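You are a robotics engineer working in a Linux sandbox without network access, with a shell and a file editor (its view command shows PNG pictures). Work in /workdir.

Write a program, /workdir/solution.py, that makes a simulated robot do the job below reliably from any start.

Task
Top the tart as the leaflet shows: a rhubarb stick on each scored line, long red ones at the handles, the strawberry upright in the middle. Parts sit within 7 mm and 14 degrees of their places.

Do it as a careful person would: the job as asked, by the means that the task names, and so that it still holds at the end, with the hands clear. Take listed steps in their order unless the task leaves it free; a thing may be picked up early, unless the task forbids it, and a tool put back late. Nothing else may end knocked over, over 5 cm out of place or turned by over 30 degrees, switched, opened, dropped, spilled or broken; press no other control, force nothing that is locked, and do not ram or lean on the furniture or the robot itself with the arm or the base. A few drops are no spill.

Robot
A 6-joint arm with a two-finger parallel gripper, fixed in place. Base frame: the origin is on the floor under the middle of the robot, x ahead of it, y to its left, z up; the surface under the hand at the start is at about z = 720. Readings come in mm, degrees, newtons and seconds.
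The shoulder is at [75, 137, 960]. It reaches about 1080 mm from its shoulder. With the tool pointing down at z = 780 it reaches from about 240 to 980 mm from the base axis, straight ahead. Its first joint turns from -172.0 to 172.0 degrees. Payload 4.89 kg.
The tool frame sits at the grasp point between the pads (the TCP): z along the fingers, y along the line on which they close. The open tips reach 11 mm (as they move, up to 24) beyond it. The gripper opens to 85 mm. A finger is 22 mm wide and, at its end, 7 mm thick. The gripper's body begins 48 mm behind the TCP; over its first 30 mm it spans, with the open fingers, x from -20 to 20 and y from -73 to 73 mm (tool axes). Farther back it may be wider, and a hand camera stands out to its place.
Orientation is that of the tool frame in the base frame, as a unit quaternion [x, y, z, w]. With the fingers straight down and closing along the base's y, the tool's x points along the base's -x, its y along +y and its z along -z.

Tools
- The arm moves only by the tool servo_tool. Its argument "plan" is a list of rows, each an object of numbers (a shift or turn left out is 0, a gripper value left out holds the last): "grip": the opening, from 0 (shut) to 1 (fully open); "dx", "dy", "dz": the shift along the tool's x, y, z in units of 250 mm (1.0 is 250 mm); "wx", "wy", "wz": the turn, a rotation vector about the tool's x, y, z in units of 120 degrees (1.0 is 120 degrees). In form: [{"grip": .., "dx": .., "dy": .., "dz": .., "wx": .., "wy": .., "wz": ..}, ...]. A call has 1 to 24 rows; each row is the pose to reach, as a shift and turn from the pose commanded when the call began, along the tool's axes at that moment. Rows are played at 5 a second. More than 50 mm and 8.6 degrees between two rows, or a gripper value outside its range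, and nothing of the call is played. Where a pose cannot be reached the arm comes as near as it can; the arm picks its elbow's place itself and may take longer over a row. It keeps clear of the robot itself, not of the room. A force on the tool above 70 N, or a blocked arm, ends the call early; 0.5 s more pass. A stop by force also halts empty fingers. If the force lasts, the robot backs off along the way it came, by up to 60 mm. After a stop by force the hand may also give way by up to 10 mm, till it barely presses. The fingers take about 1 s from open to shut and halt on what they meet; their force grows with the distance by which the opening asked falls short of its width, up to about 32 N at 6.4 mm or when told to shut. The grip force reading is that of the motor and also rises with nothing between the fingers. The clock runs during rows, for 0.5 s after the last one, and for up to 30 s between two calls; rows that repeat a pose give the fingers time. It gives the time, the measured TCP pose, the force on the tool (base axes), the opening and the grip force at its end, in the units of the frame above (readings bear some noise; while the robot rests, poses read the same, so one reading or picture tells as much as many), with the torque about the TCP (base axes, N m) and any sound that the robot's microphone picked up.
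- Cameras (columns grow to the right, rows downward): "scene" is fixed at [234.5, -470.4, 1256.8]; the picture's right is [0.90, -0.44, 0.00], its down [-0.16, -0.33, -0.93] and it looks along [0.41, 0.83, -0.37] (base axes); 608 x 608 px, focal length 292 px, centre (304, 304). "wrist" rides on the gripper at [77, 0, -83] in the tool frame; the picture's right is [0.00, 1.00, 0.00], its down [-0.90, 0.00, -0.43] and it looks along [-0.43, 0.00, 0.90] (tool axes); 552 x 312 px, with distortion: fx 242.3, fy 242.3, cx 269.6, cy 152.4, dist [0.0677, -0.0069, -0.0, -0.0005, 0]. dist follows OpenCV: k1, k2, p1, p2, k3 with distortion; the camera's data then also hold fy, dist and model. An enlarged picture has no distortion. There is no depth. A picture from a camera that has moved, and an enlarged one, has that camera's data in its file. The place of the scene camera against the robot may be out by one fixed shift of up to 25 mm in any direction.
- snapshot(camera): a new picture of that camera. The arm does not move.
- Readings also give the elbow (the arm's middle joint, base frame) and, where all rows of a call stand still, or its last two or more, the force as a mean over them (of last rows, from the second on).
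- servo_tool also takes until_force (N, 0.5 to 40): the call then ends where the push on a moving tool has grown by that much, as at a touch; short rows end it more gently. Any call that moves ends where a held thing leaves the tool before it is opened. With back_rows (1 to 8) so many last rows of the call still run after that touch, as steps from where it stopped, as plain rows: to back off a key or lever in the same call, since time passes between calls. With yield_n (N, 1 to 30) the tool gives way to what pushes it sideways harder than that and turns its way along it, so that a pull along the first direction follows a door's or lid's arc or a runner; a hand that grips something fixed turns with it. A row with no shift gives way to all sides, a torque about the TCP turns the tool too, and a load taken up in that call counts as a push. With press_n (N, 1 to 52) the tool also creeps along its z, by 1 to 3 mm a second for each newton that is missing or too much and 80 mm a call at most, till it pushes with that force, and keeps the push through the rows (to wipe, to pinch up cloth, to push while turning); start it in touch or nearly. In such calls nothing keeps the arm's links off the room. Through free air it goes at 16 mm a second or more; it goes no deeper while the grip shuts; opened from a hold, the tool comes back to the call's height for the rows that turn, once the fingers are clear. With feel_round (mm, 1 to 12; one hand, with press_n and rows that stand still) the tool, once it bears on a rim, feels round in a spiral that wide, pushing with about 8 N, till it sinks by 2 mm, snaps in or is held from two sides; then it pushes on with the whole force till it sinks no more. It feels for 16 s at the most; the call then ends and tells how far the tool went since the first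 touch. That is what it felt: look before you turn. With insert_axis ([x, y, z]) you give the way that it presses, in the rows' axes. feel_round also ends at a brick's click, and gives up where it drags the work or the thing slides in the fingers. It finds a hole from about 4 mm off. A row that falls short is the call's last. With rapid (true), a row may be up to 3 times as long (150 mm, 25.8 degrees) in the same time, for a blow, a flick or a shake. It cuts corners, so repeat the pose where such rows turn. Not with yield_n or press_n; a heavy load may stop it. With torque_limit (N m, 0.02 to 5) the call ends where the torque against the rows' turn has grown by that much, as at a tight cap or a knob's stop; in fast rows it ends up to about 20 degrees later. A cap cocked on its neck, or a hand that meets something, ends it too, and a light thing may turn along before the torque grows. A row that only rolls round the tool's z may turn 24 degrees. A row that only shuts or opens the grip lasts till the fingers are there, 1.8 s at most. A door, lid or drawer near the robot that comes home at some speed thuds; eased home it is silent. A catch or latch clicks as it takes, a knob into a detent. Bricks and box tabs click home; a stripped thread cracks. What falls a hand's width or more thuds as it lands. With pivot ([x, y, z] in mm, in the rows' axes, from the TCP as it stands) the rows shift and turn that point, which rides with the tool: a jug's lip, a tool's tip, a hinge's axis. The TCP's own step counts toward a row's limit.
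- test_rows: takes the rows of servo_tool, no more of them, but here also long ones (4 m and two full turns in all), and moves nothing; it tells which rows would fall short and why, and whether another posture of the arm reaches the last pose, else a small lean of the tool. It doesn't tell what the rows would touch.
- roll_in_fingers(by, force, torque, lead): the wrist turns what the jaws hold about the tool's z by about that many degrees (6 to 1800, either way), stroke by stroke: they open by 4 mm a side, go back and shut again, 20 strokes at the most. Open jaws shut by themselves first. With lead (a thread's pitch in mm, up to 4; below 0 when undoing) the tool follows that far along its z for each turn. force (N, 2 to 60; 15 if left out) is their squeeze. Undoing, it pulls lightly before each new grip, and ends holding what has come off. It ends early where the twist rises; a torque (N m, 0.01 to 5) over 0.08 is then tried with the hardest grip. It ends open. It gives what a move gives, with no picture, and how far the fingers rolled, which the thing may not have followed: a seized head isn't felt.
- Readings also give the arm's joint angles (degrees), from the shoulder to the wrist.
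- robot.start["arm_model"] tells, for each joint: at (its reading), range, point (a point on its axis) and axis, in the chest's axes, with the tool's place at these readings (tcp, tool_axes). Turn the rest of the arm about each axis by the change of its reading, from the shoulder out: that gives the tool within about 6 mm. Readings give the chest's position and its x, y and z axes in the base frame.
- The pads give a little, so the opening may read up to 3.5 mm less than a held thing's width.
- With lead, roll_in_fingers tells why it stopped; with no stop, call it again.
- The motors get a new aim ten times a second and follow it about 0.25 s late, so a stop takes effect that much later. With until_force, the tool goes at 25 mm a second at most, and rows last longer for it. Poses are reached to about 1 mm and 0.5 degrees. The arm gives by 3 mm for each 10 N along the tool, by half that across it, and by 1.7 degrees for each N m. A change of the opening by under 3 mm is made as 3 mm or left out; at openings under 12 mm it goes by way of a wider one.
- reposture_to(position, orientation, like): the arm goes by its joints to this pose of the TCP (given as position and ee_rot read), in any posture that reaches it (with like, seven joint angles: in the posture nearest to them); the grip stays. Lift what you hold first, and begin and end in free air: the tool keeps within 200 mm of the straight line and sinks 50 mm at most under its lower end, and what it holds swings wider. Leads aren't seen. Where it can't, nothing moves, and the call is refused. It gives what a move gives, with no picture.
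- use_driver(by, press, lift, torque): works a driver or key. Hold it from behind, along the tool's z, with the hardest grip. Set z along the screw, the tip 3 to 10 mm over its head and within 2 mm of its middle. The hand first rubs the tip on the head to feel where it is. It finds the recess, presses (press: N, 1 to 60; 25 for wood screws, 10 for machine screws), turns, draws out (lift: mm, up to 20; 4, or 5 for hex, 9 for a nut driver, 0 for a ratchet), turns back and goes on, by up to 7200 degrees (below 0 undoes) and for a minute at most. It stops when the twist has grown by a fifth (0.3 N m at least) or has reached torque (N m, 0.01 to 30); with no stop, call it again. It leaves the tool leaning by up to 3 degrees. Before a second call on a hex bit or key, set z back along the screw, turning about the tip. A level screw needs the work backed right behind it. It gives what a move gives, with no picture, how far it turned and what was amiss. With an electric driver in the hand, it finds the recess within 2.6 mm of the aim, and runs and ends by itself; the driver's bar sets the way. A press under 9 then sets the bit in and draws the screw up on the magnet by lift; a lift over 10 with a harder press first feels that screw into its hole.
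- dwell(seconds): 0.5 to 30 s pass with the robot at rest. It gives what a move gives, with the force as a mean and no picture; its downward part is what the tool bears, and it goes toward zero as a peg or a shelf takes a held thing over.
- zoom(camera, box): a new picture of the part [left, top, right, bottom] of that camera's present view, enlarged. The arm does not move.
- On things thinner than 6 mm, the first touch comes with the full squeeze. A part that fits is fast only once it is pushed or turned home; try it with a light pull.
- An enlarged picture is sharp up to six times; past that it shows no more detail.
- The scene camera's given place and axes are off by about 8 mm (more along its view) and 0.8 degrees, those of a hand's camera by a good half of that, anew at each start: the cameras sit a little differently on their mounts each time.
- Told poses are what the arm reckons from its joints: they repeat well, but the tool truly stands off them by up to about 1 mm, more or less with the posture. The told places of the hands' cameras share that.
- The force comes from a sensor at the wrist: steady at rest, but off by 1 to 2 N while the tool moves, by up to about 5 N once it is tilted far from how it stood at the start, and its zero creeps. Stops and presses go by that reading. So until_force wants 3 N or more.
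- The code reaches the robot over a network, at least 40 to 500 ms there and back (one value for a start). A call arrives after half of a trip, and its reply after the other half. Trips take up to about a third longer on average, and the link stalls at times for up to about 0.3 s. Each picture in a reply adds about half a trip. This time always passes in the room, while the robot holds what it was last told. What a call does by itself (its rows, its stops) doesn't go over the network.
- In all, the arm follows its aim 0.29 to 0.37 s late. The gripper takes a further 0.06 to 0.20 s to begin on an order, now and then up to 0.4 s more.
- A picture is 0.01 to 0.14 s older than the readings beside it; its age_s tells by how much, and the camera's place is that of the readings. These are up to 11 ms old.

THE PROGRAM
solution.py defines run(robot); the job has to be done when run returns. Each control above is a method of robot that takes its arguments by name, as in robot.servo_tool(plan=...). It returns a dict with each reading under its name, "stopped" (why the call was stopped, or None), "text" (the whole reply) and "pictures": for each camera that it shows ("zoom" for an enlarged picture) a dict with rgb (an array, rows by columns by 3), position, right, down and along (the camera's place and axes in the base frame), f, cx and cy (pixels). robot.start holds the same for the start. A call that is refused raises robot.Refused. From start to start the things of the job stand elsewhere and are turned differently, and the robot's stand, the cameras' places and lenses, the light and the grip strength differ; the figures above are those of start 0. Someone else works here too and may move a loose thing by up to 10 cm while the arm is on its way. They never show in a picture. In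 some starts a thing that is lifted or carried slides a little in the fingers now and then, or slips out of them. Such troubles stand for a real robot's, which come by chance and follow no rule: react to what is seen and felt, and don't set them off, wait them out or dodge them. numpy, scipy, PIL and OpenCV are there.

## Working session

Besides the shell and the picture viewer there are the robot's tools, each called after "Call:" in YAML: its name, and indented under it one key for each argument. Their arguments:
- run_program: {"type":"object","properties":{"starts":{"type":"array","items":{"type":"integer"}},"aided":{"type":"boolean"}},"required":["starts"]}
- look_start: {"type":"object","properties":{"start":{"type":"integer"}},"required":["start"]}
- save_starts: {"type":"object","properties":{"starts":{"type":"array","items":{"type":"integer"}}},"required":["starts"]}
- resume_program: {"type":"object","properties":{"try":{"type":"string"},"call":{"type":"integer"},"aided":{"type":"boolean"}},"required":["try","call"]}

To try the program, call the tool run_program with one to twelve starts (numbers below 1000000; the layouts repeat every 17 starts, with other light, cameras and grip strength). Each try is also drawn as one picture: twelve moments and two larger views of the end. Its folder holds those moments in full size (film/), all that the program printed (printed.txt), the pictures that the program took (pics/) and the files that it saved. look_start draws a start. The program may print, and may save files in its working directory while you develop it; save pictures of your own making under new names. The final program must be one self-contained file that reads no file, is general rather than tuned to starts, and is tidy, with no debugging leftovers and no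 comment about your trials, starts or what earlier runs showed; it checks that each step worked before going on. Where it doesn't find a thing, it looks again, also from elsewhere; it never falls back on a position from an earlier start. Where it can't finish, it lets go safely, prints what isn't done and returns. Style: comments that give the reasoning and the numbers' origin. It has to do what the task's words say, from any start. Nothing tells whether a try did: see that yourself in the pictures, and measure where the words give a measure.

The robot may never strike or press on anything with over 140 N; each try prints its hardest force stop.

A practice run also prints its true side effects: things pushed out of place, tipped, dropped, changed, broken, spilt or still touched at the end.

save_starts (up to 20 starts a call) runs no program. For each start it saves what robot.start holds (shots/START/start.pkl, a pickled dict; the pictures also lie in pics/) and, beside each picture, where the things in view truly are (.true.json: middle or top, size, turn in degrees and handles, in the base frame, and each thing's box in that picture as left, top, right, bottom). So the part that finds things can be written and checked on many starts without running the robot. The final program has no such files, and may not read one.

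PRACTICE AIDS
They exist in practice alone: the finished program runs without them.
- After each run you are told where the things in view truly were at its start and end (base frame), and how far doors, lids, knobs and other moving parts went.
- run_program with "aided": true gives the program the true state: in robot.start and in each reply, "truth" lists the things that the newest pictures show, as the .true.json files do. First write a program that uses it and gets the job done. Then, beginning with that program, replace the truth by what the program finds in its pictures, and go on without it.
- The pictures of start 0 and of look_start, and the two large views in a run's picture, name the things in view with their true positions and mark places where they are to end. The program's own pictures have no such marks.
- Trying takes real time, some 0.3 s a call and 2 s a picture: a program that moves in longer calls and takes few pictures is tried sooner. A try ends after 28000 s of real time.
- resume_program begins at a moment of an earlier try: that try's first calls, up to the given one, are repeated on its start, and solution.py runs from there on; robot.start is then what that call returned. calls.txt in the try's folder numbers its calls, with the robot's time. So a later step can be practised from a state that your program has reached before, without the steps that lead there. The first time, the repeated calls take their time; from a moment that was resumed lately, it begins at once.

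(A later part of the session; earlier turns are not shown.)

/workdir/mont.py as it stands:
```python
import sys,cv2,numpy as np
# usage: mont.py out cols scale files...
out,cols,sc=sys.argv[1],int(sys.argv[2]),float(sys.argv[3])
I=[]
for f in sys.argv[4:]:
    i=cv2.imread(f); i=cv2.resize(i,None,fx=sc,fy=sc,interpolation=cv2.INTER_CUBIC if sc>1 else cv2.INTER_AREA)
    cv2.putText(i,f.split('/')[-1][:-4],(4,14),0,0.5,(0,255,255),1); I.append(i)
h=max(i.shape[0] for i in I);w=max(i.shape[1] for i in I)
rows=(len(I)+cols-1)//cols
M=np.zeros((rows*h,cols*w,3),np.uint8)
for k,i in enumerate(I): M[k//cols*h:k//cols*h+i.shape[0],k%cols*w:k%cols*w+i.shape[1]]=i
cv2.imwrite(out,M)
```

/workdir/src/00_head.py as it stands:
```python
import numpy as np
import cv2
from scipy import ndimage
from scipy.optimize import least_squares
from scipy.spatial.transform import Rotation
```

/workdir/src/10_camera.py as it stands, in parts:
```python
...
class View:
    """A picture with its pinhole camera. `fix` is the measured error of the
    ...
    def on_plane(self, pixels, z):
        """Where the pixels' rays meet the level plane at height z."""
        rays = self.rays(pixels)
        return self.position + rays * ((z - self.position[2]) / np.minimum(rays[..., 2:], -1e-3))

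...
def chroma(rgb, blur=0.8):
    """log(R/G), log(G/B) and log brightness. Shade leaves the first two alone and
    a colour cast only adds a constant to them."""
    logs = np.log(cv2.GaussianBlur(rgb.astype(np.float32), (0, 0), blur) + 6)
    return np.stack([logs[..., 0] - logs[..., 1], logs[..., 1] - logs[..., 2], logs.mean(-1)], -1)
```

Call:
run_program:
  starts: [3,13,15,11]
  aided: true

```text
start 3: the program ran to its end; ended at 35 s after 28 calls; force stops 0; side effects: none; picture: runs/007_start3/film.png
truly, at the start (base frame, mm): long red rhubarb stick middle [447.0, 683.0, 736.0], turned 39.0 degrees; long green rhubarb stick middle [146.0, 692.0, 728.0], turned 36.0 degrees; long red rhubarb stick middle [563.0, 270.0, 736.0], turned -69.0 degrees; long red rhubarb stick middle [347.0, 811.0, 736.0], turned 157.0 degrees; long green rhubarb stick middle [728.0, 255.0, 736.0], turned 43.0 degrees; long red rhubarb stick middle [688.0, 295.0, 736.0], turned 40.0 degrees; long green rhubarb stick middle [245.0, 676.0, 736.0], turned -139.0 degrees; long red rhubarb stick middle [661.0, 187.0, 736.0], turned 53.0 degrees; long green rhubarb stick middle [621.0, 228.0, 736.0], turned 42.0 degrees; long red rhubarb stick middle [309.0, 606.0, 736.0], turned 27.0 degrees; long green rhubarb stick middle [824.0, 401.0, 731.0], turned 149.0 degrees; short pink rhubarb stick middle [235.0, 545.0, 736.0], turned -120.0 degrees; short pink rhubarb stick middle [642.0, 317.0, 736.0], turned 4.0 degrees; short pink rhubarb stick middle [660.0, 371.0, 736.0], turned -167.0 degrees; short pink rhubarb stick middle [196.0, 595.0, 736.0], turned 137.0 degrees; strawberry middle [310.0, 476.0, 734.0], turned 79.0 degrees
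truly, at the end (base frame, mm): long red rhubarb stick middle [447.0, 683.0, 736.0], turned 39.0 degrees; long green rhubarb stick middle [146.0, 692.0, 728.0], turned 36.0 degrees; long red rhubarb stick middle [563.0, 270.0, 736.0], turned -69.0 degrees; long red rhubarb stick middle [347.0, 811.0, 736.0], turned 157.0 degrees; long green rhubarb stick middle [728.0, 255.0, 736.0], turned 43.0 degrees; long red rhubarb stick middle [688.0, 295.0, 736.0], turned 40.0 degrees; long green rhubarb stick middle [245.0, 676.0, 736.0], turned -139.0 degrees; long red rhubarb stick middle [661.0, 187.0, 736.0], turned 53.0 degrees; long green rhubarb stick middle [621.0, 228.0, 736.0], turned 42.0 degrees; long red rhubarb stick middle [309.0, 606.0, 736.0], turned 27.0 degrees; short pink rhubarb stick middle [235.0, 545.0, 736.0], turned -120.0 degrees; short pink rhubarb stick middle [642.0, 317.0, 736.0], turned 4.0 degrees; short pink rhubarb stick middle [660.0, 371.0, 736.0], turned -167.0 degrees; short pink rhubarb stick middle [286.0, 647.0, 736.0], turned 4.0 degrees; short pink rhubarb stick middle [196.0, 595.0, 736.0], turned 137.0 degrees; strawberry middle [310.0, 476.0, 734.0], turned 79.0 degrees
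position: [585.2, 552.2, 849.7]
ee_rot: [0.955, 0.266, -0.121, 0.039]
force: [-0.1, 0.7, 0.4]
moment: [-0.08, -0.01, 0.01]
opening: 85.2
grip_force: 0.1
joint angles: [36.1, 52.5, 0.0, 53.7, 91.6, 89.3, -175.2]
elbow: [328.1, 204.0, 1218.9]
out of reach, approached as far as the arm can: row 1 (row 1: joint 6 at its end (1 is at the shoulder); short by 4.0 mm and 8.0 degrees)
joints allow a turn about the tool's z of: [350.0, 0.0]
chest position: [-0.1, -0.1, 960.1]
chest axes: [[1.0, 0.0, 0.0], [0.0, 1.0, 0.0], [0.0, 0.0, 1.0]]
[552.70935237 469.89380894 849.67845285] clock: 28.1
position: [585.2, 552.1, 849.7]
ee_rot: [0.955, 0.266, -0.121, 0.039]
force: [0.0, 0.9, 0.7]
moment: [-0.1, 0.0, 0.01]
opening: 85.2
grip_force: 0.1
joint angles: [36.1, 52.5, 0.0, 53.7, 91.6, 89.3, -175.2]
elbow: [328.1, 204.0, 1218.9]
out of reach, approached as far as the arm can: row 1 (row 1: joint 6 at its end (1 is at the shoulder); short by 5.0 mm and 7.0 degrees)
joints allow a turn about the tool's z of: [350.0, 0.0]
chest position: [-0.1, -0.1, 960.1]
chest axes: [[1.0, 0.0, 0.0], [0.0, 1.0, 0.0], [0.0, 0.0, 1.0]]
[335.32323117 498.80113976 885.98532228] clock: 31.5
position: [516.6, 344.6, 887.8]
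ee_rot: [0.849, -0.478, 0.198, 0.109]
force: [-0.2, 1.8, -0.5]
moment: [-0.21, 0.0, -0.05]
opening: 85.2
grip_force: 0.2
joint angles: [34.3, 23.3, 0.0, 104.9, 127.1, 116.1, -86.7]
elbow: [195.0, 100.9, 1349.9]
joints allow a turn about the tool's z of: [260.0, -80.0]
chest position: [-0.1, -0.1, 960.1]
chest axes: [[1.0, 0.0, 0.0], [0.0, 1.0, 0.0], [0.0, 0.0, 1.0]]
[335.29221617 498.77321373 795.98872952] clock: 32.6
position: [517.4, 343.8, 797.8]
ee_rot: [0.849, -0.478, 0.198, 0.111]
force: [-0.1, 1.6, 0.1]
moment: [-0.15, 0.01, -0.05]
opening: 85.2
grip_force: 0.1
joint angles: [34.2, 32.3, 0.0, 108.2, 139.1, 116.2, -86.7]
elbow: [244.0, 132.9, 1319.1]
joints allow a turn about the tool's z of: [260.0, -80.0]
chest position: [0.0, -0.1, 960.1]
chest axes: [[1.0, 0.0, -0.0001], [0.0, 1.0, -0.0001], [0.0001, 0.0001, 1.0]]
[278.93843089 448.03203755 791.04287905] clock: 35.3
position: [557.3, 278.9, 793.8]
ee_rot: [0.822, -0.461, -0.29, -0.164]
force: [0.3, -1.3, -0.8]
moment: [0.19, 0.11, -0.04]
opening: 85.2
grip_force: 0.0
joint angles: [1.5, 33.0, 0.0, 106.3, 117.4, 56.9, -126.6]
elbow: [291.0, 13.0, 1315.9]
joints allow a turn about the tool's z of: [300.0, -40.0]
chest position: [-0.1, -0.2, 960.1]
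chest axes: [[1.0, -0.0001, 0.0], [0.0001, 1.0, 0.0], [0.0, 0.0, 1.0]]

start 13: the program ran to its end; ended at 40 s after 23 calls; force stops 0; side effects: none; picture: runs/007_start13/film.png
truly, at the start (base frame, mm): long red rhubarb stick middle [386.0, 812.0, 736.0], turned 50.0 degrees; long green rhubarb stick middle [120.0, 776.0, 734.0], turned -110.0 degrees; long red rhubarb stick middle [469.0, 344.0, 736.0], turned -18.0 degrees; long green rhubarb stick middle [316.0, 825.0, 736.0], turned 35.0 degrees; long red rhubarb stick middle [347.0, 910.0, 732.0], turned 16.0 degrees; long green rhubarb stick middle [689.0, 343.0, 736.0], turned -50.0 degrees; long red rhubarb stick middle [656.0, 406.0, 736.0], turned -166.0 degrees; long green rhubarb stick middle [147.0, 839.0, 727.0], turned -135.0 degrees; long red rhubarb stick middle [590.0, 258.0, 736.0], turned 53.0 degrees; long green rhubarb stick middle [544.0, 319.0, 736.0], turned 54.0 degrees; long red rhubarb stick middle [286.0, 718.0, 736.0], turned 51.0 degrees; long green rhubarb stick middle [730.0, 487.0, 733.0], turned -17.0 degrees; short pink rhubarb stick middle [312.0, 650.0, 728.0], turned -124.0 degrees; short pink rhubarb stick middle [576.0, 395.0, 736.0], turned -167.0 degrees; short pink rhubarb stick middle [679.0, 530.0, 735.0], turned -11.0 degrees; short pink rhubarb stick middle [741.0, 417.0, 736.0], turned 134.0 degrees
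truly, at the end (base frame, mm): long red rhubarb stick middle [386.0, 812.0, 736.0], turned 50.0 degrees; long green rhubarb stick middle [120.0, 776.0, 734.0], turned -110.0 degrees; long red rhubarb stick middle [469.0, 344.0, 736.0], turned -18.0 degrees; long green rhubarb stick middle [316.0, 825.0, 736.0], turned 35.0 degrees; long red rhubarb stick middle [347.0, 910.0, 732.0], turned 16.0 degrees; long green rhubarb stick middle [689.0, 343.0, 736.0], turned -50.0 degrees; long red rhubarb stick middle [656.0, 406.0, 736.0], turned -166.0 degrees; long green rhubarb stick middle [147.0, 839.0, 727.0], turned -135.0 degrees; long red rhubarb stick middle [590.0, 258.0, 736.0], turned 53.0 degrees; long green rhubarb stick middle [544.0, 319.0, 736.0], turned 54.0 degrees; long red rhubarb stick middle [286.0, 718.0, 736.0], turned 51.0 degrees; short pink rhubarb stick middle [312.0, 650.0, 728.0], turned -124.0 degrees; short pink rhubarb stick middle [576.0, 395.0, 736.0], turned -167.0 degrees; short pink rhubarb stick middle [255.0, 777.0, 736.0], turned -113.0 degrees; short pink rhubarb stick middle [165.0, 658.0, 736.0], turned -88.0 degrees; strawberry middle [389.0, 366.0, 734.0], turned -95.0 degrees
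3.4, 91.1, -1.9]
elbow: [307.0, 220.9, 1226.2]
joints allow a turn about the tool's z of: [170.0, -170.0]
chest position: [-0.0, -0.0, 959.9]
chest axes: [[1.0, 0.0002, 0.0], [-0.0002, 1.0, 0.0], [0.0, 0.0, 1.0]]
[424.76038164 606.92143957 893.98532228] clock: 22.7
position: [465.2, 561.8, 907.3]
ee_rot: [0.895, -0.389, 0.202, 0.085]
force: [-0.4, 0.1, -0.5]
moment: [-0.04, -0.11, -0.04]
opening: 85.1
grip_force: 0.0
joint angles: [51.6, 36.5, 0.0, 79.0, 111.8, 115.0, -80.6]
elbow: [211.9, 202.0, 1302.2]
joints allow a turn about the tool's z of: [250.0, -90.0]
chest position: [-0.0, -0.1, 959.9]
chest axes: [[1.0, 0.0, 0.0], [0.0, 1.0, 0.0], [0.0, 0.0, 1.0]]
[471.23961836 557.07856043 893.98532228] clock: 28.8
position: [512.1, 511.1, 907.4]
ee_rot: [0.391, 0.893, 0.088, -0.203]
force: [1.1, -0.3, 0.3]
moment: [0.01, 0.12, 0.07]
opening: 85.1
grip_force: 0.1
joint angles: [28.3, 31.4, 0.0, 86.7, 111.3, 65.2, 74.1]
elbow: [251.7, 111.1, 1322.9]
joints allow a turn about the tool's z of: [100.0, -250.0]
chest position: [0.2, -0.0, 959.9]
chest axes: [[1.0, 0.0, -0.0002], [0.0, 1.0, 0.0], [0.0002, 0.0, 1.0]]
[416.7000897  615.56504443 849.67845285] clock: 31.4
position: [456.6, 570.2, 863.5]
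ee_rot: [0.398, 0.909, -0.047, 0.116]
force: [-0.3, -0.3, 0.0]
moment: [0.05, -0.06, 0.01]
opening: 85.1
grip_force: 0.1
joint angles: [49.1, 37.3, 0.0, 83.1, 119.2, 104.4, 96.4]
elbow: [223.1, 198.9, 1297.9]
joints allow a turn about the tool's z of: [70.0, -270.0]
chest position: [-0.0, -0.0, 959.9]
chest axes: [[1.0, 0.0001, 0.0], [-0.0001, 1.0, 0.0], [0.0, 0.0, 1.0]]
[414.43495557 550.7000897  849.67845285] clock: 35.2
position: [455.1, 505.4, 863.1]
ee_rot: [-0.362, 0.923, 0.047, 0.121]
force: [0.1, 0.2, 0.1]
moment: [-0.02, 0.02, -0.01]
opening: 85.1
grip_force: 0.0
joint angles: [39.6, 25.8, 0.0, 108.0, 148.6, 89.2, -3.1]
elbow: [197.8, 122.9, 1343.1]
joints allow a turn about the tool's z of: [170.0, -170.0]
chest position: [0.1, -0.1, 959.9]
chest axes: [[1.0, 0.0, -0.0001], [0.0, 1.0, 0.0001], [0.0001, -0.0001, 1.0]]
[479.2999103  548.43495557 849.67845285] clock: 39.1
position: [519.4, 502.8, 862.8]
ee_rot: [0.909, -0.395, -0.119, -0.053]
force: [0.0, 0.0, 0.0]
moment: [0.0, -0.01, 0.01]
opening: 85.1
grip_force: 0.1
joint angles: [30.9, 33.6, 0.0, 89.1, 119.7, 75.3, -102.5]
elbow: [258.1, 127.0, 1313.7]
joints allow a turn about the tool's z of: [270.0, -70.0]
chest position: [-0.0, -0.0, 959.9]
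chest axes: [[1.0, 0.0, 0.0], [0.0, 1.0, 0.0], [0.0, 0.0, 1.0]]

start 15: the program ran to its end; ended at 32 s after 23 calls; force stops 0; side effects: none; picture: runs/007_start15/film.png
truly, at the start (base frame, mm): long red rhubarb stick middle [744.0, -415.0, 736.0], turned 121.0 degrees; long green rhubarb stick middle [633.0, -111.0, 736.0], turned 83.0 degrees; long red rhubarb stick middle [302.0, -510.0, 736.0], turned 157.0 degrees; long green rhubarb stick middle [764.0, -355.0, 736.0], turned 22.0 degrees; long red rhubarb stick middle [855.0, -300.0, 736.0], turned -22.0 degrees; long green rhubarb stick middle [255.0, -657.0, 736.0], turned -47.0 degrees; long red rhubarb stick middle [305.0, -636.0, 736.0], turned 178.0 degrees; long green rhubarb stick middle [790.0, -170.0, 727.0], turned 135.0 degrees; long red rhubarb stick middle [104.0, -587.0, 732.0], turned 14.0 degrees; long green rhubarb stick middle [187.0, -513.0, 735.0], turned -168.0 degrees; long red rhubarb stick middle [672.0, -356.0, 736.0], turned 112.0 degrees; long green rhubarb stick middle [362.0, -684.0, 736.0], turned -46.0 degrees; short pink rhubarb stick middle [529.0, -225.0, 736.0], turned 20.0 degrees; short pink rhubarb stick middle [369.0, -607.0, 736.0], turned -148.0 degrees; short pink rhubarb stick middle [442.0, -675.0, 736.0], turned -178.0 degrees; short pink rhubarb stick middle [349.0, -742.0, 736.0], turned 12.0 degrees
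truly, at the end (base frame, mm): long red rhubarb stick middle [744.0, -415.0, 736.0], turned 121.0 degrees; long green rhubarb stick middle [633.0, -111.0, 736.0], turned 83.0 degrees; long red rhubarb stick middle [302.0, -510.0, 736.0], turned 157.0 degrees; long green rhubarb stick middle [764.0, -355.0, 736.0], turned 22.0 degrees; long red rhubarb stick middle [855.0, -300.0, 736.0], turned -22.0 degrees; long green rhubarb stick middle [255.0, -657.0, 736.0], turned -47.0 degrees; long red rhubarb stick middle [305.0, -636.0, 736.0], turned 178.0 degrees; long green rhubarb stick middle [790.0, -170.0, 727.0], turned 135.0 degrees; long red rhubarb stick middle [104.0, -587.0, 732.0], turned 14.0 degrees; long green rhubarb stick middle [187.0, -513.0, 735.0], turned -168.0 degrees; long red rhubarb stick middle [672.0, -356.0, 736.0], turned 112.0 degrees; long green rhubarb stick middle [362.0, -684.0, 736.0], turned -46.0 degrees; short pink rhubarb stick middle [529.0, -225.0, 736.0], turned 20.0 degrees; short pink rhubarb stick middle [369.0, -607.0, 736.0], turned -148.0 degrees; short pink rhubarb stick middle [442.0, -675.0, 736.0], turned -178.0 degrees; short pink rhubarb stick middle [349.0, -742.0, 736.0], turned 12.0 degrees
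TART [ 512. -448.] -45.00000000000003

start 11: the program ran to its end; ended at 42 s after 28 calls; force stops 0; side effects: none; picture: runs/007_start11/film.png
truly, at the start (base frame, mm): long green rhubarb stick middle [140.0, 572.0, 736.0], turned 14.0 degrees; long red rhubarb stick middle [448.0, 302.0, 728.0], turned 115.0 degrees; long green rhubarb stick middle [342.0, 732.0, 736.0], turned -1.0 degrees; long red rhubarb stick middle [269.0, 754.0, 736.0], turned 25.0 degrees; long green rhubarb stick middle [693.0, 219.0, 736.0], turned 43.0 degrees; long red rhubarb stick middle [652.0, 260.0, 736.0], turned 40.0 degrees; long green rhubarb stick middle [155.0, 654.0, 733.0], turned -153.0 degrees; long red rhubarb stick middle [643.0, 175.0, 736.0], turned 38.0 degrees; long green rhubarb stick middle [585.0, 192.0, 736.0], turned 42.0 degrees; long green rhubarb stick middle [750.0, 388.0, 735.0], turned 100.0 degrees; short pink rhubarb stick middle [218.0, 447.0, 728.0], turned 132.0 degrees; short pink rhubarb stick middle [596.0, 285.0, 736.0], turned 10.0 degrees; short pink rhubarb stick middle [663.0, 335.0, 736.0], turned 130.0 degrees; short pink rhubarb stick middle [783.0, 310.0, 736.0], turned 123.0 degrees; short pink rhubarb stick middle [187.0, 546.0, 736.0], turned 142.0 degrees; strawberry middle [326.0, 401.0, 735.0], turned -77.0 degrees
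truly, at the end (base frame, mm): long red rhubarb stick middle [448.0, 302.0, 728.0], turned 115.0 degrees; long green rhubarb stick middle [342.0, 732.0, 736.0], turned -1.0 degrees; long red rhubarb stick middle [269.0, 754.0, 736.0], turned 25.0 degrees; long green rhubarb stick middle [693.0, 219.0, 736.0], turned 43.0 degrees; long red rhubarb stick middle [652.0, 260.0, 736.0], turned 40.0 degrees; long green rhubarb stick middle [155.0, 654.0, 733.0], turned -153.0 degrees; long red rhubarb stick middle [643.0, 175.0, 736.0], turned 38.0 degrees; long green rhubarb stick middle [585.0, 192.0, 736.0], turned 42.0 degrees; long red rhubarb stick middle [337.0, 628.0, 736.0], turned -117.0 degrees; long green rhubarb stick middle [750.0, 388.0, 735.0], turned 100.0 degrees; short pink rhubarb stick middle [218.0, 447.0, 728.0], turned 132.0 degrees; short pink rhubarb stick middle [596.0, 285.0, 736.0], turned 10.0 degrees; short pink rhubarb stick middle [663.0, 335.0, 736.0], turned 130.0 degrees; short pink rhubarb stick middle [783.0, 310.0, 736.0], turned 123.0 degrees; short pink rhubarb stick middle [282.0, 664.0, 736.0], turned -174.0 degrees; short pink rhubarb stick middle [187.0, 546.0, 736.0], turned 142.0 degrees
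TART [509. 491.] 50.000000000000014
```

```bash
cd /workdir; head -16 runs/007_start13/printed.txt | cut -c1-250; grep TART runs/007*/printed.txt; python3 mont.py tmp/a.png 3 1.1 $(for s in 3 13 15; do ls runs/007_start$s/pics/*wrist.png | sed -n '3,5p'; done) $(ls runs/007_start11/pics/*wrist.png | sed -n '4,6p')  $(ls runs/007_start11/pics/*zoom.png)
```

```text
TART [448. 582.] 43.00000000000002
[336.54550759 751.53249663 963.9826722 ] clock: 10.0
position: [376.3, 706.4, 977.6]
ee_rot: [-0.358, 0.908, -0.079, -0.201]
force: [0.1, -0.2, -0.3]
moment: [-0.03, -0.03, -0.03]
opening: 85.1
grip_force: 0.1
joint angles: [54.4, 69.6, 0.0, 1.0, 46.0, 85.2, 10.4]
elbow: [285.8, 328.1, 1108.0]
out of reach, approached as far as the arm can: row 4 (row 4: joint 3 at its end (1 is at the shoulder); short by 21.0 mm and 0.0 degrees)
joints allow a turn about the tool's z of: [160.0, -180.0]
chest position: [-0.1, -0.0, 959.9]
chest axes: [[1.0, 0.0002, 0.0], [-0.0002, 1.0, 0.0], [0.0, 0.0, 1.0]]
[629.80480242 437.05040493 963.9826722 ] clock: 13.7
position: [670.2, 389.8, 976.6]
runs/007_start11/printed.txt:TART [509. 491.] 50.000000000000014
runs/007_start13/printed.txt:TART [448. 582.] 43.00000000000002
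runs/007_start15/printed.txt:TART [ 512. -448.] -45.00000000000003
runs/007_start3/printed.txt:TART [522. 504.] 42.0
```

View /workdir/tmp/a.png

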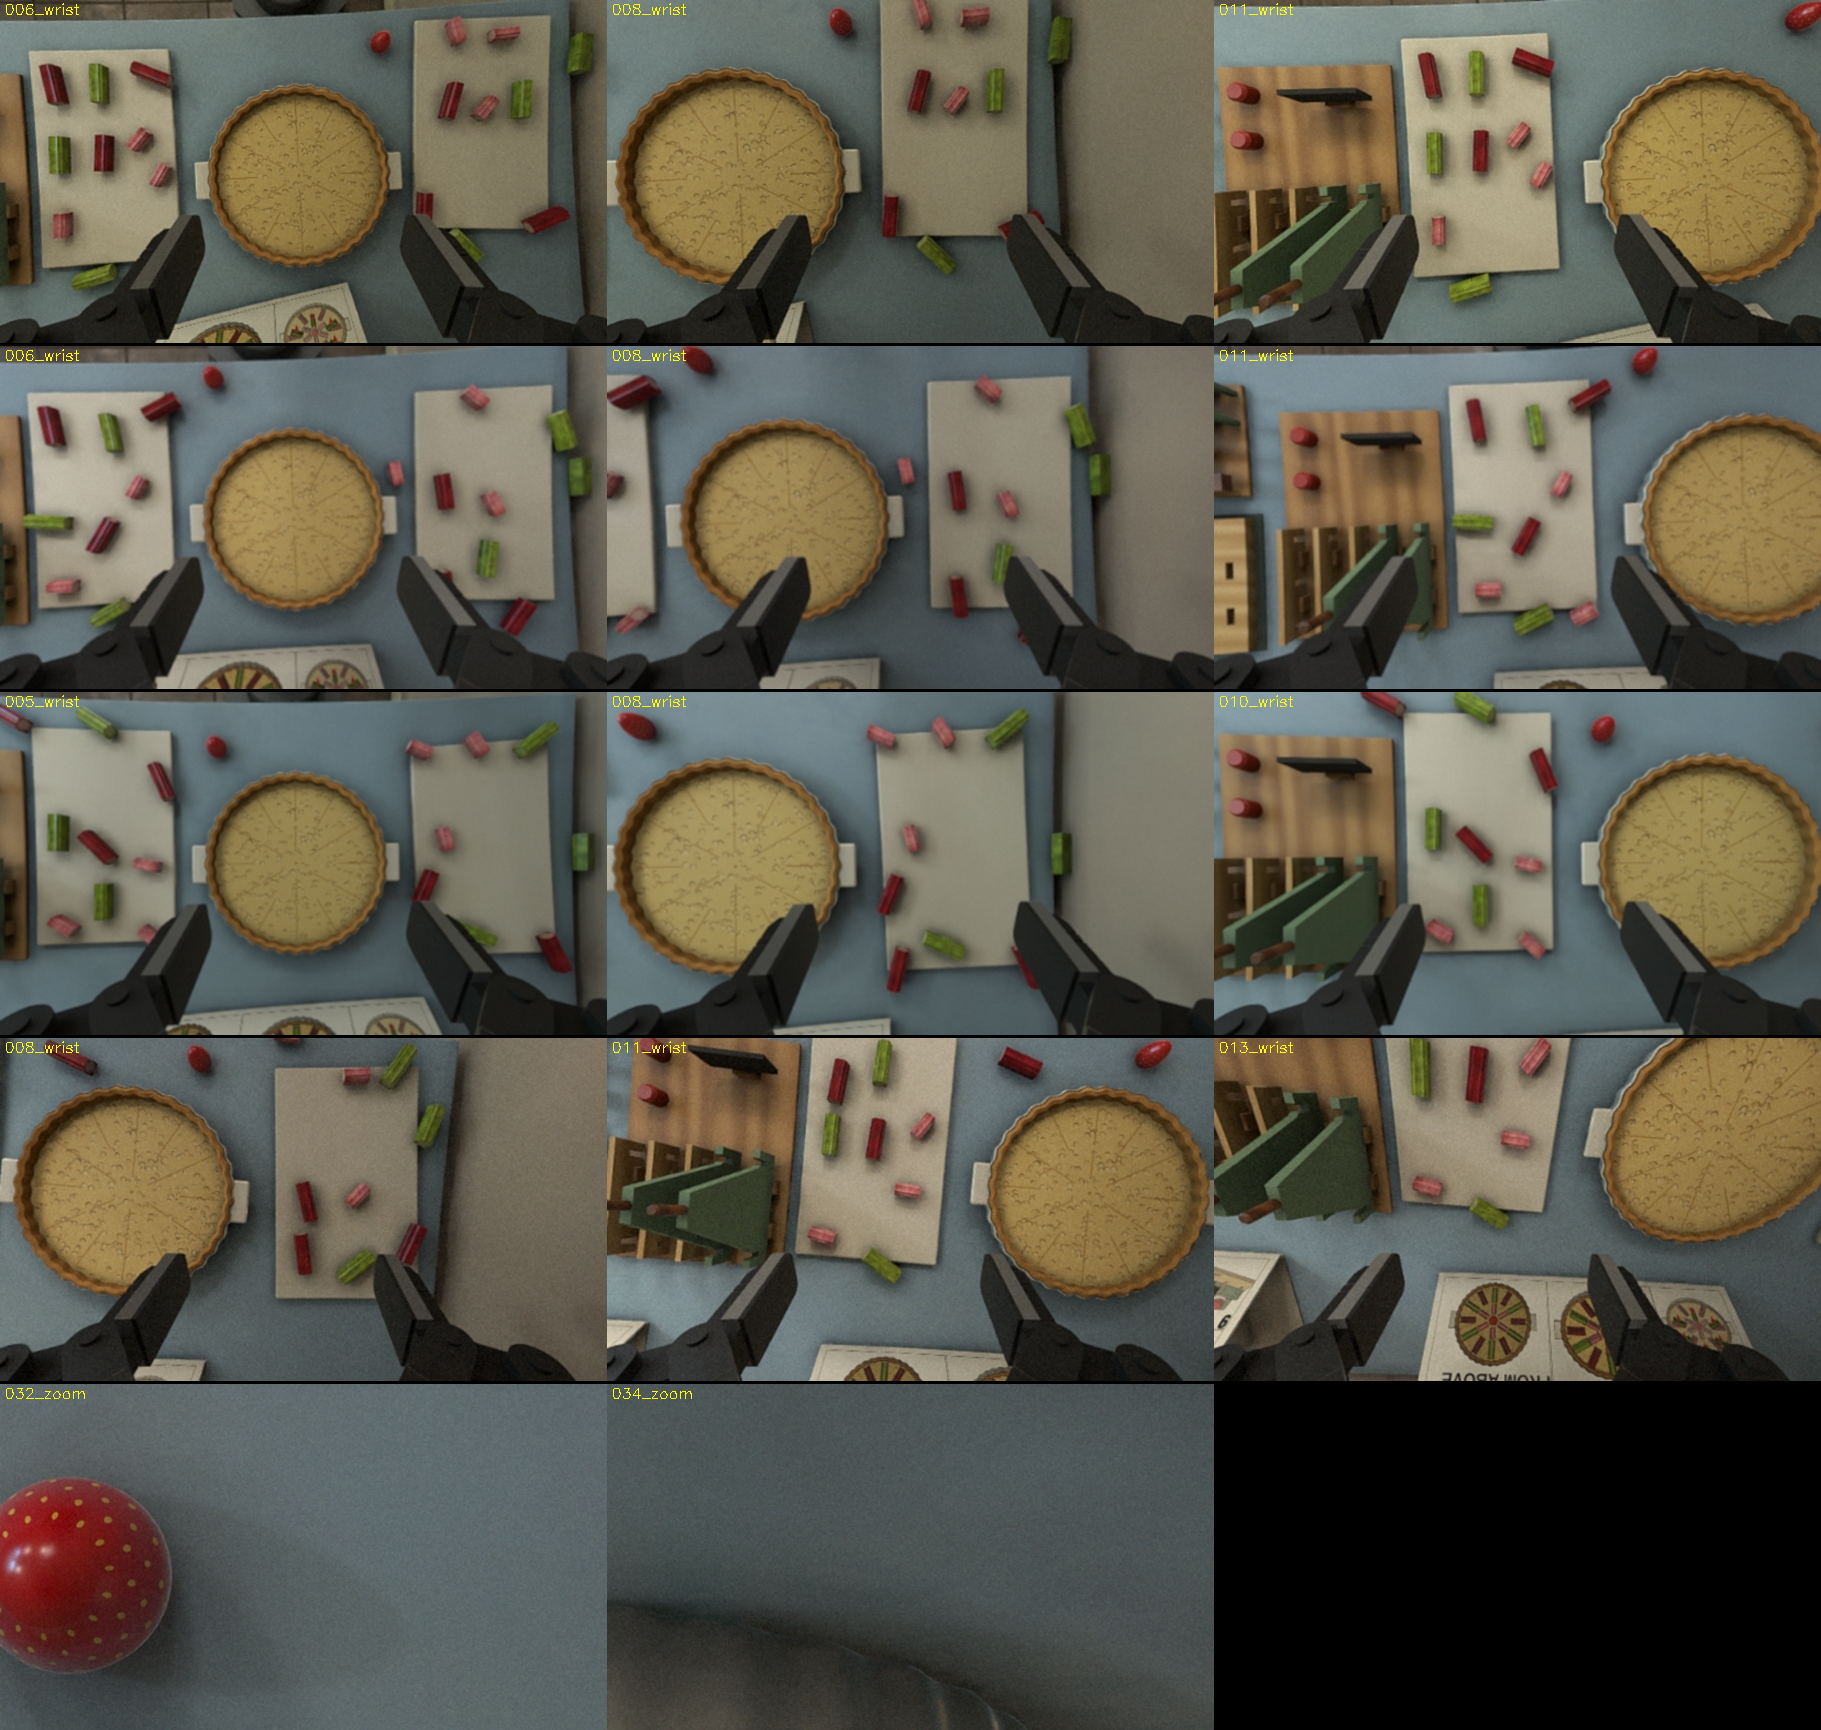

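```bash
cd /workdir; cat > src/20_arm.py <<'E'
# --------------------------------------------------------------------------- the arm

UP = np.array([0.0, 0.0, 1.0])
TOOL_DOWN = np.diag([-1.0, 1.0, -1.0])      # fingers down, camera looking towards +x
FULL_OPENING = 85.0


def unit(v):
    return np.asarray(v, float) / max(np.linalg.norm(v), 1e-9)


def heading(degrees):
    return np.array([np.cos(np.radians(degrees)), np.sin(np.radians(degrees)), 0.0])


def bearing(v):
    return np.degrees(np.arctan2(v[1], v[0]))


def wrap(degrees, period=360.0):
    return (degrees + period / 2) % period - period / 2


def turn(axis, degrees):
    return Rotation.from_rotvec(unit(axis) * np.radians(degrees)).as_matrix()


def angle_between(a, b):
    return np.degrees(np.arccos(np.clip(unit(a) @ unit(b), -1, 1)))


def tool_axes(yaw, pitch=0.0):
    """The camera looks towards `yaw`; a positive pitch makes it look more steeply down."""
    return turn(UP, yaw) @ TOOL_DOWN @ turn([0, 1, 0], pitch)


class Pose:
    """A place and axes (as columns). `a * b` is b, given in a's frame, in the frame of a."""

    def __init__(self, p, axes):
        self.p, self.axes = np.array(p, float), np.array(axes, float)

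    def __mul__(self, other):
        return Pose(self.apply(other.p), self.axes @ other.axes)

    def inverse(self):
        return Pose(-self.p @ self.axes, self.axes.T)

    def apply(self, points):
        return np.asarray(points, float) @ self.axes.T + self.p

    def shifted(self, by):
        return Pose(self.p + by, self.axes)

    def at_height(self, z):
        return Pose([self.p[0], self.p[1], z], self.axes)


def tip_reach(opening):
    """How far the fingertips stand beyond the TCP: 11 mm open, 24 mm shut, on the arc
    of the 57 mm finger links."""
    return np.sqrt(57.15 ** 2 - (opening / 2 - 5.4) ** 2) - 32.8


class Arm:
    """Moves the tool between poses of the base frame and knows what it can reach."""

    def __init__(self, robot):
        self.robot = robot
        self.reading = robot.start
        self.aim = self.pose
        self.asked_opening = robot.start["opening"]
        # Link lengths, from the joints' points: base, shoulder, (unused), elbow, three of the wrist.
        model = robot.start["arm_model"]
        point, axis = np.array(model["point"]), np.array(model["axis"])
        self.shoulder = point[0] + robot.start["chest position"]
        flat = point - np.outer((point - point[0]) @ axis[1], axis[1])
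        self.span = np.linalg.norm(flat[3] - flat[1]) + np.linalg.norm(flat[4] - flat[3])
        self.side_step = (point[5] - point[0]) @ axis[1]
        self.wrist_link = abs((point[6] - point[5]) @ axis[5])
        self.hand_length = abs((np.array(model["tcp"]) - point[5]) @ axis[6])

    @property
    def pose(self):
        return Pose(self.reading["position"], Rotation.from_quat(self.reading["ee_rot"]).as_matrix())

    @property
    def opening(self):
        return self.reading["opening"]

    def azimuth(self, p):
        return bearing(np.asarray(p)[:2] - self.shoulder[:2])

    def wrist(self, pose):
        """For a tool pose: the centres of the wrist's three housings, and whether the
        arm gets there in its present posture with some room at every joint."""
        outer = pose.p - self.hand_length * pose.axes[:, 2]
        radius = max(np.linalg.norm((outer - self.shoulder)[:2]), self.side_step + 1)
        left = heading(self.azimuth(outer) - np.degrees(np.arcsin(self.side_step / radius)) + 90)
        back = np.cross(left, pose.axes[:, 2])
        middle = outer + self.wrist_link * unit(back)
        inner = middle - self.side_step * left
        roll = np.degrees(np.arctan2(back @ pose.axes[:, 1], back @ pose.axes[:, 0]))
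        stretch = np.linalg.norm(inner - self.shoulder)
        # A stretched elbow and a wrist with its outer axes in line are singular.
        fine = 330 < stretch < self.span - 15 and abs(roll) < 166 and np.linalg.norm(back) > 0.4
        return np.array([outer, middle, inner]), fine

    def _swing_and_roll(self, pose):
        down = pose.axes[:, 2]
        swing = unit(np.cross(-UP, down)) * np.radians(angle_between(-UP, down))
        level = Rotation.from_rotvec(-swing).as_matrix() @ pose.axes
        azimuth = self.azimuth(pose.p)
        # The last joint's dead zone lies half a turn from the arm's own plane, which
        # runs about 12 degrees to the right of the tool.
        return swing, azimuth - 12 + wrap(bearing(-level[:, 0]) - azimuth + 12)

    def line(self, start, end, step=40.0, step_angle=7.5):
        """Poses along the straight way, easing in and out. The tool rolls the way round
        that keeps the last joint within its range."""
        (swing0, yaw0), (swing1, yaw1) = self._swing_and_roll(start), self._swing_and_roll(end)
        angle = np.hypot(yaw1 - yaw0, np.degrees(np.linalg.norm(swing1 - swing0))) * 1.1
        steps = max(np.linalg.norm(end.p - start.p) / step, angle / step_angle)
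        if steps < 0.005:
            return [end]
        speeds = np.array([0.5] + [1.0] * int(np.ceil(max(steps - 0.8, 0))) + [0.3])
        return [Pose(start.p + t * (end.p - start.p),
                     Rotation.from_rotvec(swing0 + t * (swing1 - swing0)).as_matrix()
                     @ tool_axes(yaw0 + t * (yaw1 - yaw0)))
                for t in np.cumsum(speeds) / speeds.sum()]

    def through(self, poses, start=None, **steps):
        path = []
        for pose in poses:
            path += self.line(path[-1] if path else start or self.aim, pose, **steps)
        return path

    def play(self, path, opening=None, **options):
        """Plays a path, 24 rows a call. Returns False if it was stopped or fell short."""
        if opening is not None:
            self.asked_opening = opening
        for first in range(0, len(path), 24):
            rows, part = [], path[first:first + 24]
            for pose in part:
                step = self.aim.inverse() * pose
                values = np.r_[step.p / 250, Rotation.from_matrix(step.axes).as_rotvec(degrees=True) / 120]
                rows.append(dict(zip(("dx", "dy", "dz", "wx", "wy", "wz"), map(float, values))))
                if opening is not None:
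                    rows[-1]["grip"] = float(np.clip(opening / FULL_OPENING, 0, 1))
            self.reading = self.robot.servo_tool(plan=rows, **options)
            self.aim = part[-1]
            error = self.aim.inverse() * self.pose
            miss = max(np.linalg.norm(error.p), 2 * np.degrees(Rotation.from_matrix(error.axes).magnitude()))
            if self.reading["stopped"] or miss > 2.5:
                self.aim = self.pose          # the robot, too, goes on from where it got to
            if self.reading["stopped"] or miss > 6:
                return False
        return True

    def move(self, *poses, opening=None, **steps):
        return self.play(self.through(poses, **steps), opening)

    def feel(self, pose, step, force=3.0):
        """Goes straight to `pose` in rows of `step` mm. Returns True if it met something."""
        return not self.play(self.line(self.aim, pose, step=step), until_force=force)

    def set_opening(self, opening):
        self.play([self.aim] * 2, opening)
E
cat > build.sh <<'E'
#!/bin/bash
# usage: build.sh file...   (concatenates into solution.py)
cat "$@" > solution.py; python3 -m py_compile solution.py
E
chmod +x build.sh
cat > ex1.py <<'E'

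def run(robot):
    a=Arm(robot)
    def rep(s): r=a.reading; print(s,r['position'],r['opening'],r['grip_force'],r['force'],r['joint angles'][-1],(r['stopped'] or '')[:30])
    def zoom(pt,half):
        p=a.pose; l=p.inverse().apply(pt)-[77,0,-83]
        X,Y,Z=l[1],l@[-.9035,0,-.4285],l@[-.4285,0,.9035]
        u,w=269.6+242.3*X/Z,152.4+242.3*Y/Z;h=242.3*half/Z
        return robot.zoom(camera='wrist',box=[int(max(0,u-h*1.76)),int(max(0,w-h)),int(min(552,u+h*1.76)),int(min(312,w+h))])
    C=np.array([512,-448,742.]); f=heading(-45); l=heading(45)
    a.move(Pose(C+[0,0,200],tool_axes(45,-45)),opening=0); rep('up')
    for z,d in((800,-100),(800,100),(900,0)):
        p=C+l*330+f*d; p[2]=z
        a.move(Pose(p,tool_axes(45,-45)))
        if z==900: robot.zoom(camera='scene',box=[60,60,360,360])
        a.feel(Pose(p+l*100,tool_axes(45,-45)),3); rep('wall')
        tip=a.pose.apply([[11,0,24.3],[-11,0,24.3]]); print('  wall at',((tip-C)@l).max(),(tip[0]-C)@f)
        a.move(Pose(p,tool_axes(45,-45)))
    # table and board height
    for d in (C-f*170+l*60, C+l*250-f*60):
        a.move(Pose([d[0],d[1],790],tool_axes(-45))); a.move(a.aim.at_height(760)); a.feel(a.aim.at_height(735),0.7); rep('floor')
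        a.move(a.aim.at_height(820))
    for c,yaw,w,z0 in (([672,-356,736],112-180,19,728),([369,-607,736],32,16,728)):
        R=tool_axes(yaw)
        a.move(Pose([c[0],c[1],820],R),opening=32)
        a.move(Pose([c[0],c[1],z0+2+24.3],R)); rep('down')
        for o in (w+3,w,w-3,0): a.set_opening(o); rep(f'grip {o}')
        a.move(a.aim.shifted(UP*60)); rep('lift')
        robot.snapshot(camera='wrist'); zoom(a.pose.apply([0,0,18]),28)
        robot.zoom(camera='scene',box=[130,60,430,360])
        a.move(a.aim.shifted(-UP*56)); a.feel(a.aim.shifted(-UP*10),0.7); rep('set')
        a.set_opening(w+8); rep('open'); a.move(a.aim.shifted(UP*70))
    # strawberry
    a.move(Pose(C+[0,0,200],tool_axes(-45)),opening=85)
    v=View(robot.snapshot(camera='wrist')['pictures']['wrist'])
    a.move(Pose(C+[0,0,200]-f*150,tool_axes(-45,25)))
    v=View(robot.snapshot(camera='wrist')['pictures']['wrist'])
    ch=chroma(v.rgb); n,lab,st,cen=cv2.connectedComponentsWithStats((ch[...,0]>1.0).astype('u1'))
    pts=v.on_plane(cen[1:],733); guess=C-f*160-l*95
    s=pts[np.argmin(np.linalg.norm(pts[:,:2]-guess[:2],axis=1))]; print('berry',s)
    a.move(Pose(s+[0,0,70],tool_axes(-45,-45))); zoom(s,24)
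    a.move(Pose(s+[0,0,70],tool_axes(-45,0))); 
    a.move(Pose([s[0],s[1],720+3+23.8],tool_axes(-45,0)),opening=50); zoom(s,28)
    for o in (30,27,24,21,0): a.set_opening(o); rep(f'grip {o}')
    a.move(a.aim.shifted(UP*70)); zoom(a.pose.apply([0,0,12]),28)
    a.move(Pose([C[0],C[1],800],tool_axes(-45,0))); a.move(a.aim.at_height(775)); a.feel(a.aim.at_height(760),0.7); rep('set')
    a.set_opening(38); a.move(a.aim.shifted(UP*70)); robot.snapshot(camera='wrist')
E
./build.sh src/00_head.py src/10_camera.py src/20_arm.py ex1.py
```

```text
(no output)
```

Call:
run_program:
  starts: [15]
  aided: true

```text
start 15: the program ran to its end; ended at 109 s after 70 calls; force stops 0; side effects: tart berry broken; picture: runs/008_start15/film.png
truly, at the start (base frame, mm): long red rhubarb stick middle [744.0, -415.0, 736.0], turned 121.0 degrees; long green rhubarb stick middle [633.0, -111.0, 736.0], turned 83.0 degrees; long red rhubarb stick middle [302.0, -510.0, 736.0], turned 157.0 degrees; long green rhubarb stick middle [764.0, -355.0, 736.0], turned 22.0 degrees; long red rhubarb stick middle [855.0, -300.0, 736.0], turned -22.0 degrees; long green rhubarb stick middle [255.0, -657.0, 736.0], turned -47.0 degrees; long red rhubarb stick middle [305.0, -636.0, 736.0], turned 178.0 degrees; long green rhubarb stick middle [790.0, -170.0, 727.0], turned 135.0 degrees; long red rhubarb stick middle [104.0, -587.0, 732.0], turned 14.0 degrees; long green rhubarb stick middle [187.0, -513.0, 735.0], turned -168.0 degrees; long red rhubarb stick middle [672.0, -356.0, 736.0], turned 112.0 degrees; long green rhubarb stick middle [362.0, -684.0, 736.0], turned -46.0 degrees; short pink rhubarb stick middle [529.0, -225.0, 736.0], turned 20.0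 degrees; short pink rhubarb stick middle [369.0, -607.0, 736.0], turned -148.0 degrees; short pink rhubarb stick middle [442.0, -675.0, 736.0], turned -178.0 degrees; short pink rhubarb stick middle [349.0, -742.0, 736.0], turned 12.0 degrees
truly, at the end (base frame, mm): long red rhubarb stick middle [744.0, -415.0, 736.0], turned 121.0 degrees; long green rhubarb stick middle [633.0, -111.0, 736.0], turned 83.0 degrees; long red rhubarb stick middle [302.0, -510.0, 736.0], turned 157.0 degrees; long green rhubarb stick middle [764.0, -355.0, 736.0], turned 22.0 degrees; long green rhubarb stick middle [255.0, -657.0, 736.0], turned -47.0 degrees; long red rhubarb stick middle [305.0, -636.0, 736.0], turned 178.0 degrees; long green rhubarb stick middle [790.0, -170.0, 727.0], turned 135.0 degrees; long red rhubarb stick middle [104.0, -587.0, 732.0], turned 14.0 degrees; long green rhubarb stick middle [187.0, -513.0, 735.0], turned -168.0 degrees; long red rhubarb stick middle [672.0, -356.0, 736.0], turned 112.0 degrees; long green rhubarb stick middle [362.0, -684.0, 736.0], turned -46.0 degrees; short pink rhubarb stick middle [529.0, -225.0, 736.0], turned 20.0 degrees; short pink rhubarb stick middle [369.0, -606.0, 736.0], turned -148.0 degrees; short pink rhubarb stick middle [442.0, -675.0, 736.0], turned -178.0 degrees; short pink rhubarb stick middle [349.0, -742.0, 736.0], turned 12.0 degrees; short pink rhubarb stick middle [643.0, -288.0, 736.0], turned 150.0 degrees
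up [512.5, -448.3, 941.6] 0.0 20.7 [0.9, 0.2, -1.8] -125.3 
wall [710.1, -108.3, 799.6] 0.0 21.1 [0.5, -0.3, -0.9] -78.6 stopped in row 20: the force o
  wall at 405.2428962980104 -100.21529170669653
wall [851.8, -249.9, 801.0] 0.0 21.4 [0.5, -1.2, -0.8] -81.5 stopped in row 20: the force o
  wall at 405.29348511936996 100.37631494924878
wall [780.9, -179.1, 899.9] 0.0 21.3 [0.3, -0.6, -1.3] -80.4 stopped in row 20: the force o
  wall at 405.27485829509766 0.0017671799674446652
floor [434.3, -286.5, 744.1] 0.0 20.8 [0.0, -0.1, 0.0] -9.0 stopped in row 3: the force on
floor [646.1, -228.0, 752.1] 0.0 21.0 [0.3, -0.9, 0.1] 11.4 stopped in row 16: the force o
down [671.9, -356.2, 754.1] 32.0 0.0 [-0.1, -0.5, 0.1] 26.7 
grip 22 [672.0, -356.2, 754.1] 22.0 0.2 [0.0, -0.3, 0.2] 26.7 
grip 19 [672.0, -356.2, 754.1] 18.8 0.0 [-0.3, -0.3, 0.0] 26.7 
grip 16 [672.0, -356.2, 754.1] 18.4 5.8 [-0.1, -0.2, 0.0] 26.7 
grip 0 [672.0, -356.2, 754.2] 18.0 24.5 [0.0, -0.2, 0.2] 26.7 
lift [671.9, -356.0, 814.4] 18.0 24.8 [0.3, 0.0, 0.1] 26.7 
set [671.9, -355.8, 754.1] 18.0 24.8 [-0.2, -0.3, 0.1] 26.7 stopped in row 10: the force o
open [671.9, -355.8, 754.2] 26.8 0.1 [-0.1, -0.3, 0.0] 26.7 
down [368.2, -606.1, 754.8] 31.6 0.2 [0.1, -0.3, 0.1] -106.0 
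grip 19 [368.2, -606.1, 754.9] 18.8 0.0 [0.3, -0.2, -0.1] -105.9 
grip 16 [368.2, -606.2, 754.9] 15.6 0.0 [0.3, -0.4, -0.1] -106.0 
grip 13 [368.2, -606.1, 754.9] 15.6 5.7 [0.3, -0.3, 0.1] -106.0 
grip 0 [368.2, -606.2, 755.0] 15.2 26.6 [0.2, -0.2, 0.0] -105.9 
lift [368.2, -606.5, 814.7] 15.2 27.0 [0.0, -0.5, -0.4] -106.0 
set [368.1, -606.2, 752.2] 14.8 26.0 [0.5, -0.4, -0.2] -106.0 stopped in row 13: the force o
open [368.1, -606.2, 752.2] 23.6 0.0 [0.5, -0.1, -0.4] -106.0 
berry [ 319.59209548 -413.14310323  733.        ]
grip 30 [318.8, -413.4, 746.6] 30.0 0.1 [0.2, -0.1, 0.1] -29.4 
grip 27 [318.8, -413.4, 746.6] 27.2 0.4 [-0.1, -0.1, 0.1] -29.4 
grip 24 [318.8, -413.4, 746.7] 26.0 6.0 [0.1, 0.0, 0.4] -29.4 
grip 21 [318.8, -413.4, 746.8] 24.8 12.2 [0.1, 0.1, 0.3] -29.4 
grip 0 [318.8, -413.4, 747.0] 20.0 21.3 [-0.1, 0.6, 2.9] -29.4 
set [512.1, -447.4, 768.9] 19.6 20.9 [0.0, -0.1, 0.0] -12.3 stopped in row 12: the force o
```

```bash
cd /workdir; ls runs/008_start15/pics/*.png | xargs -n1 basename | tr '\n' ' '; python3 - <<'E'
import glob,cv2,subprocess
fs=sorted(glob.glob('runs/008_start15/pics/*.png'))[2:]
a=[f for f in fs if cv2.imread(f).shape[0]<400]; b=[f for f in fs if f not in a]
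subprocess.run(['python3','mont.py','tmp/a.png','3','1']+a); subprocess.run(['python3','mont.py','tmp/b.png','3','1']+b)
E
```

```text
000_scene.png 000_wrist.png 012_zoom.png 037_wrist.png 038_zoom.png 039_zoom.png 054_wrist.png 055_zoom.png 056_zoom.png 064_wrist.png 066_wrist.png 068_zoom.png 072_zoom.png 080_zoom.png 088_wrist.png 
```

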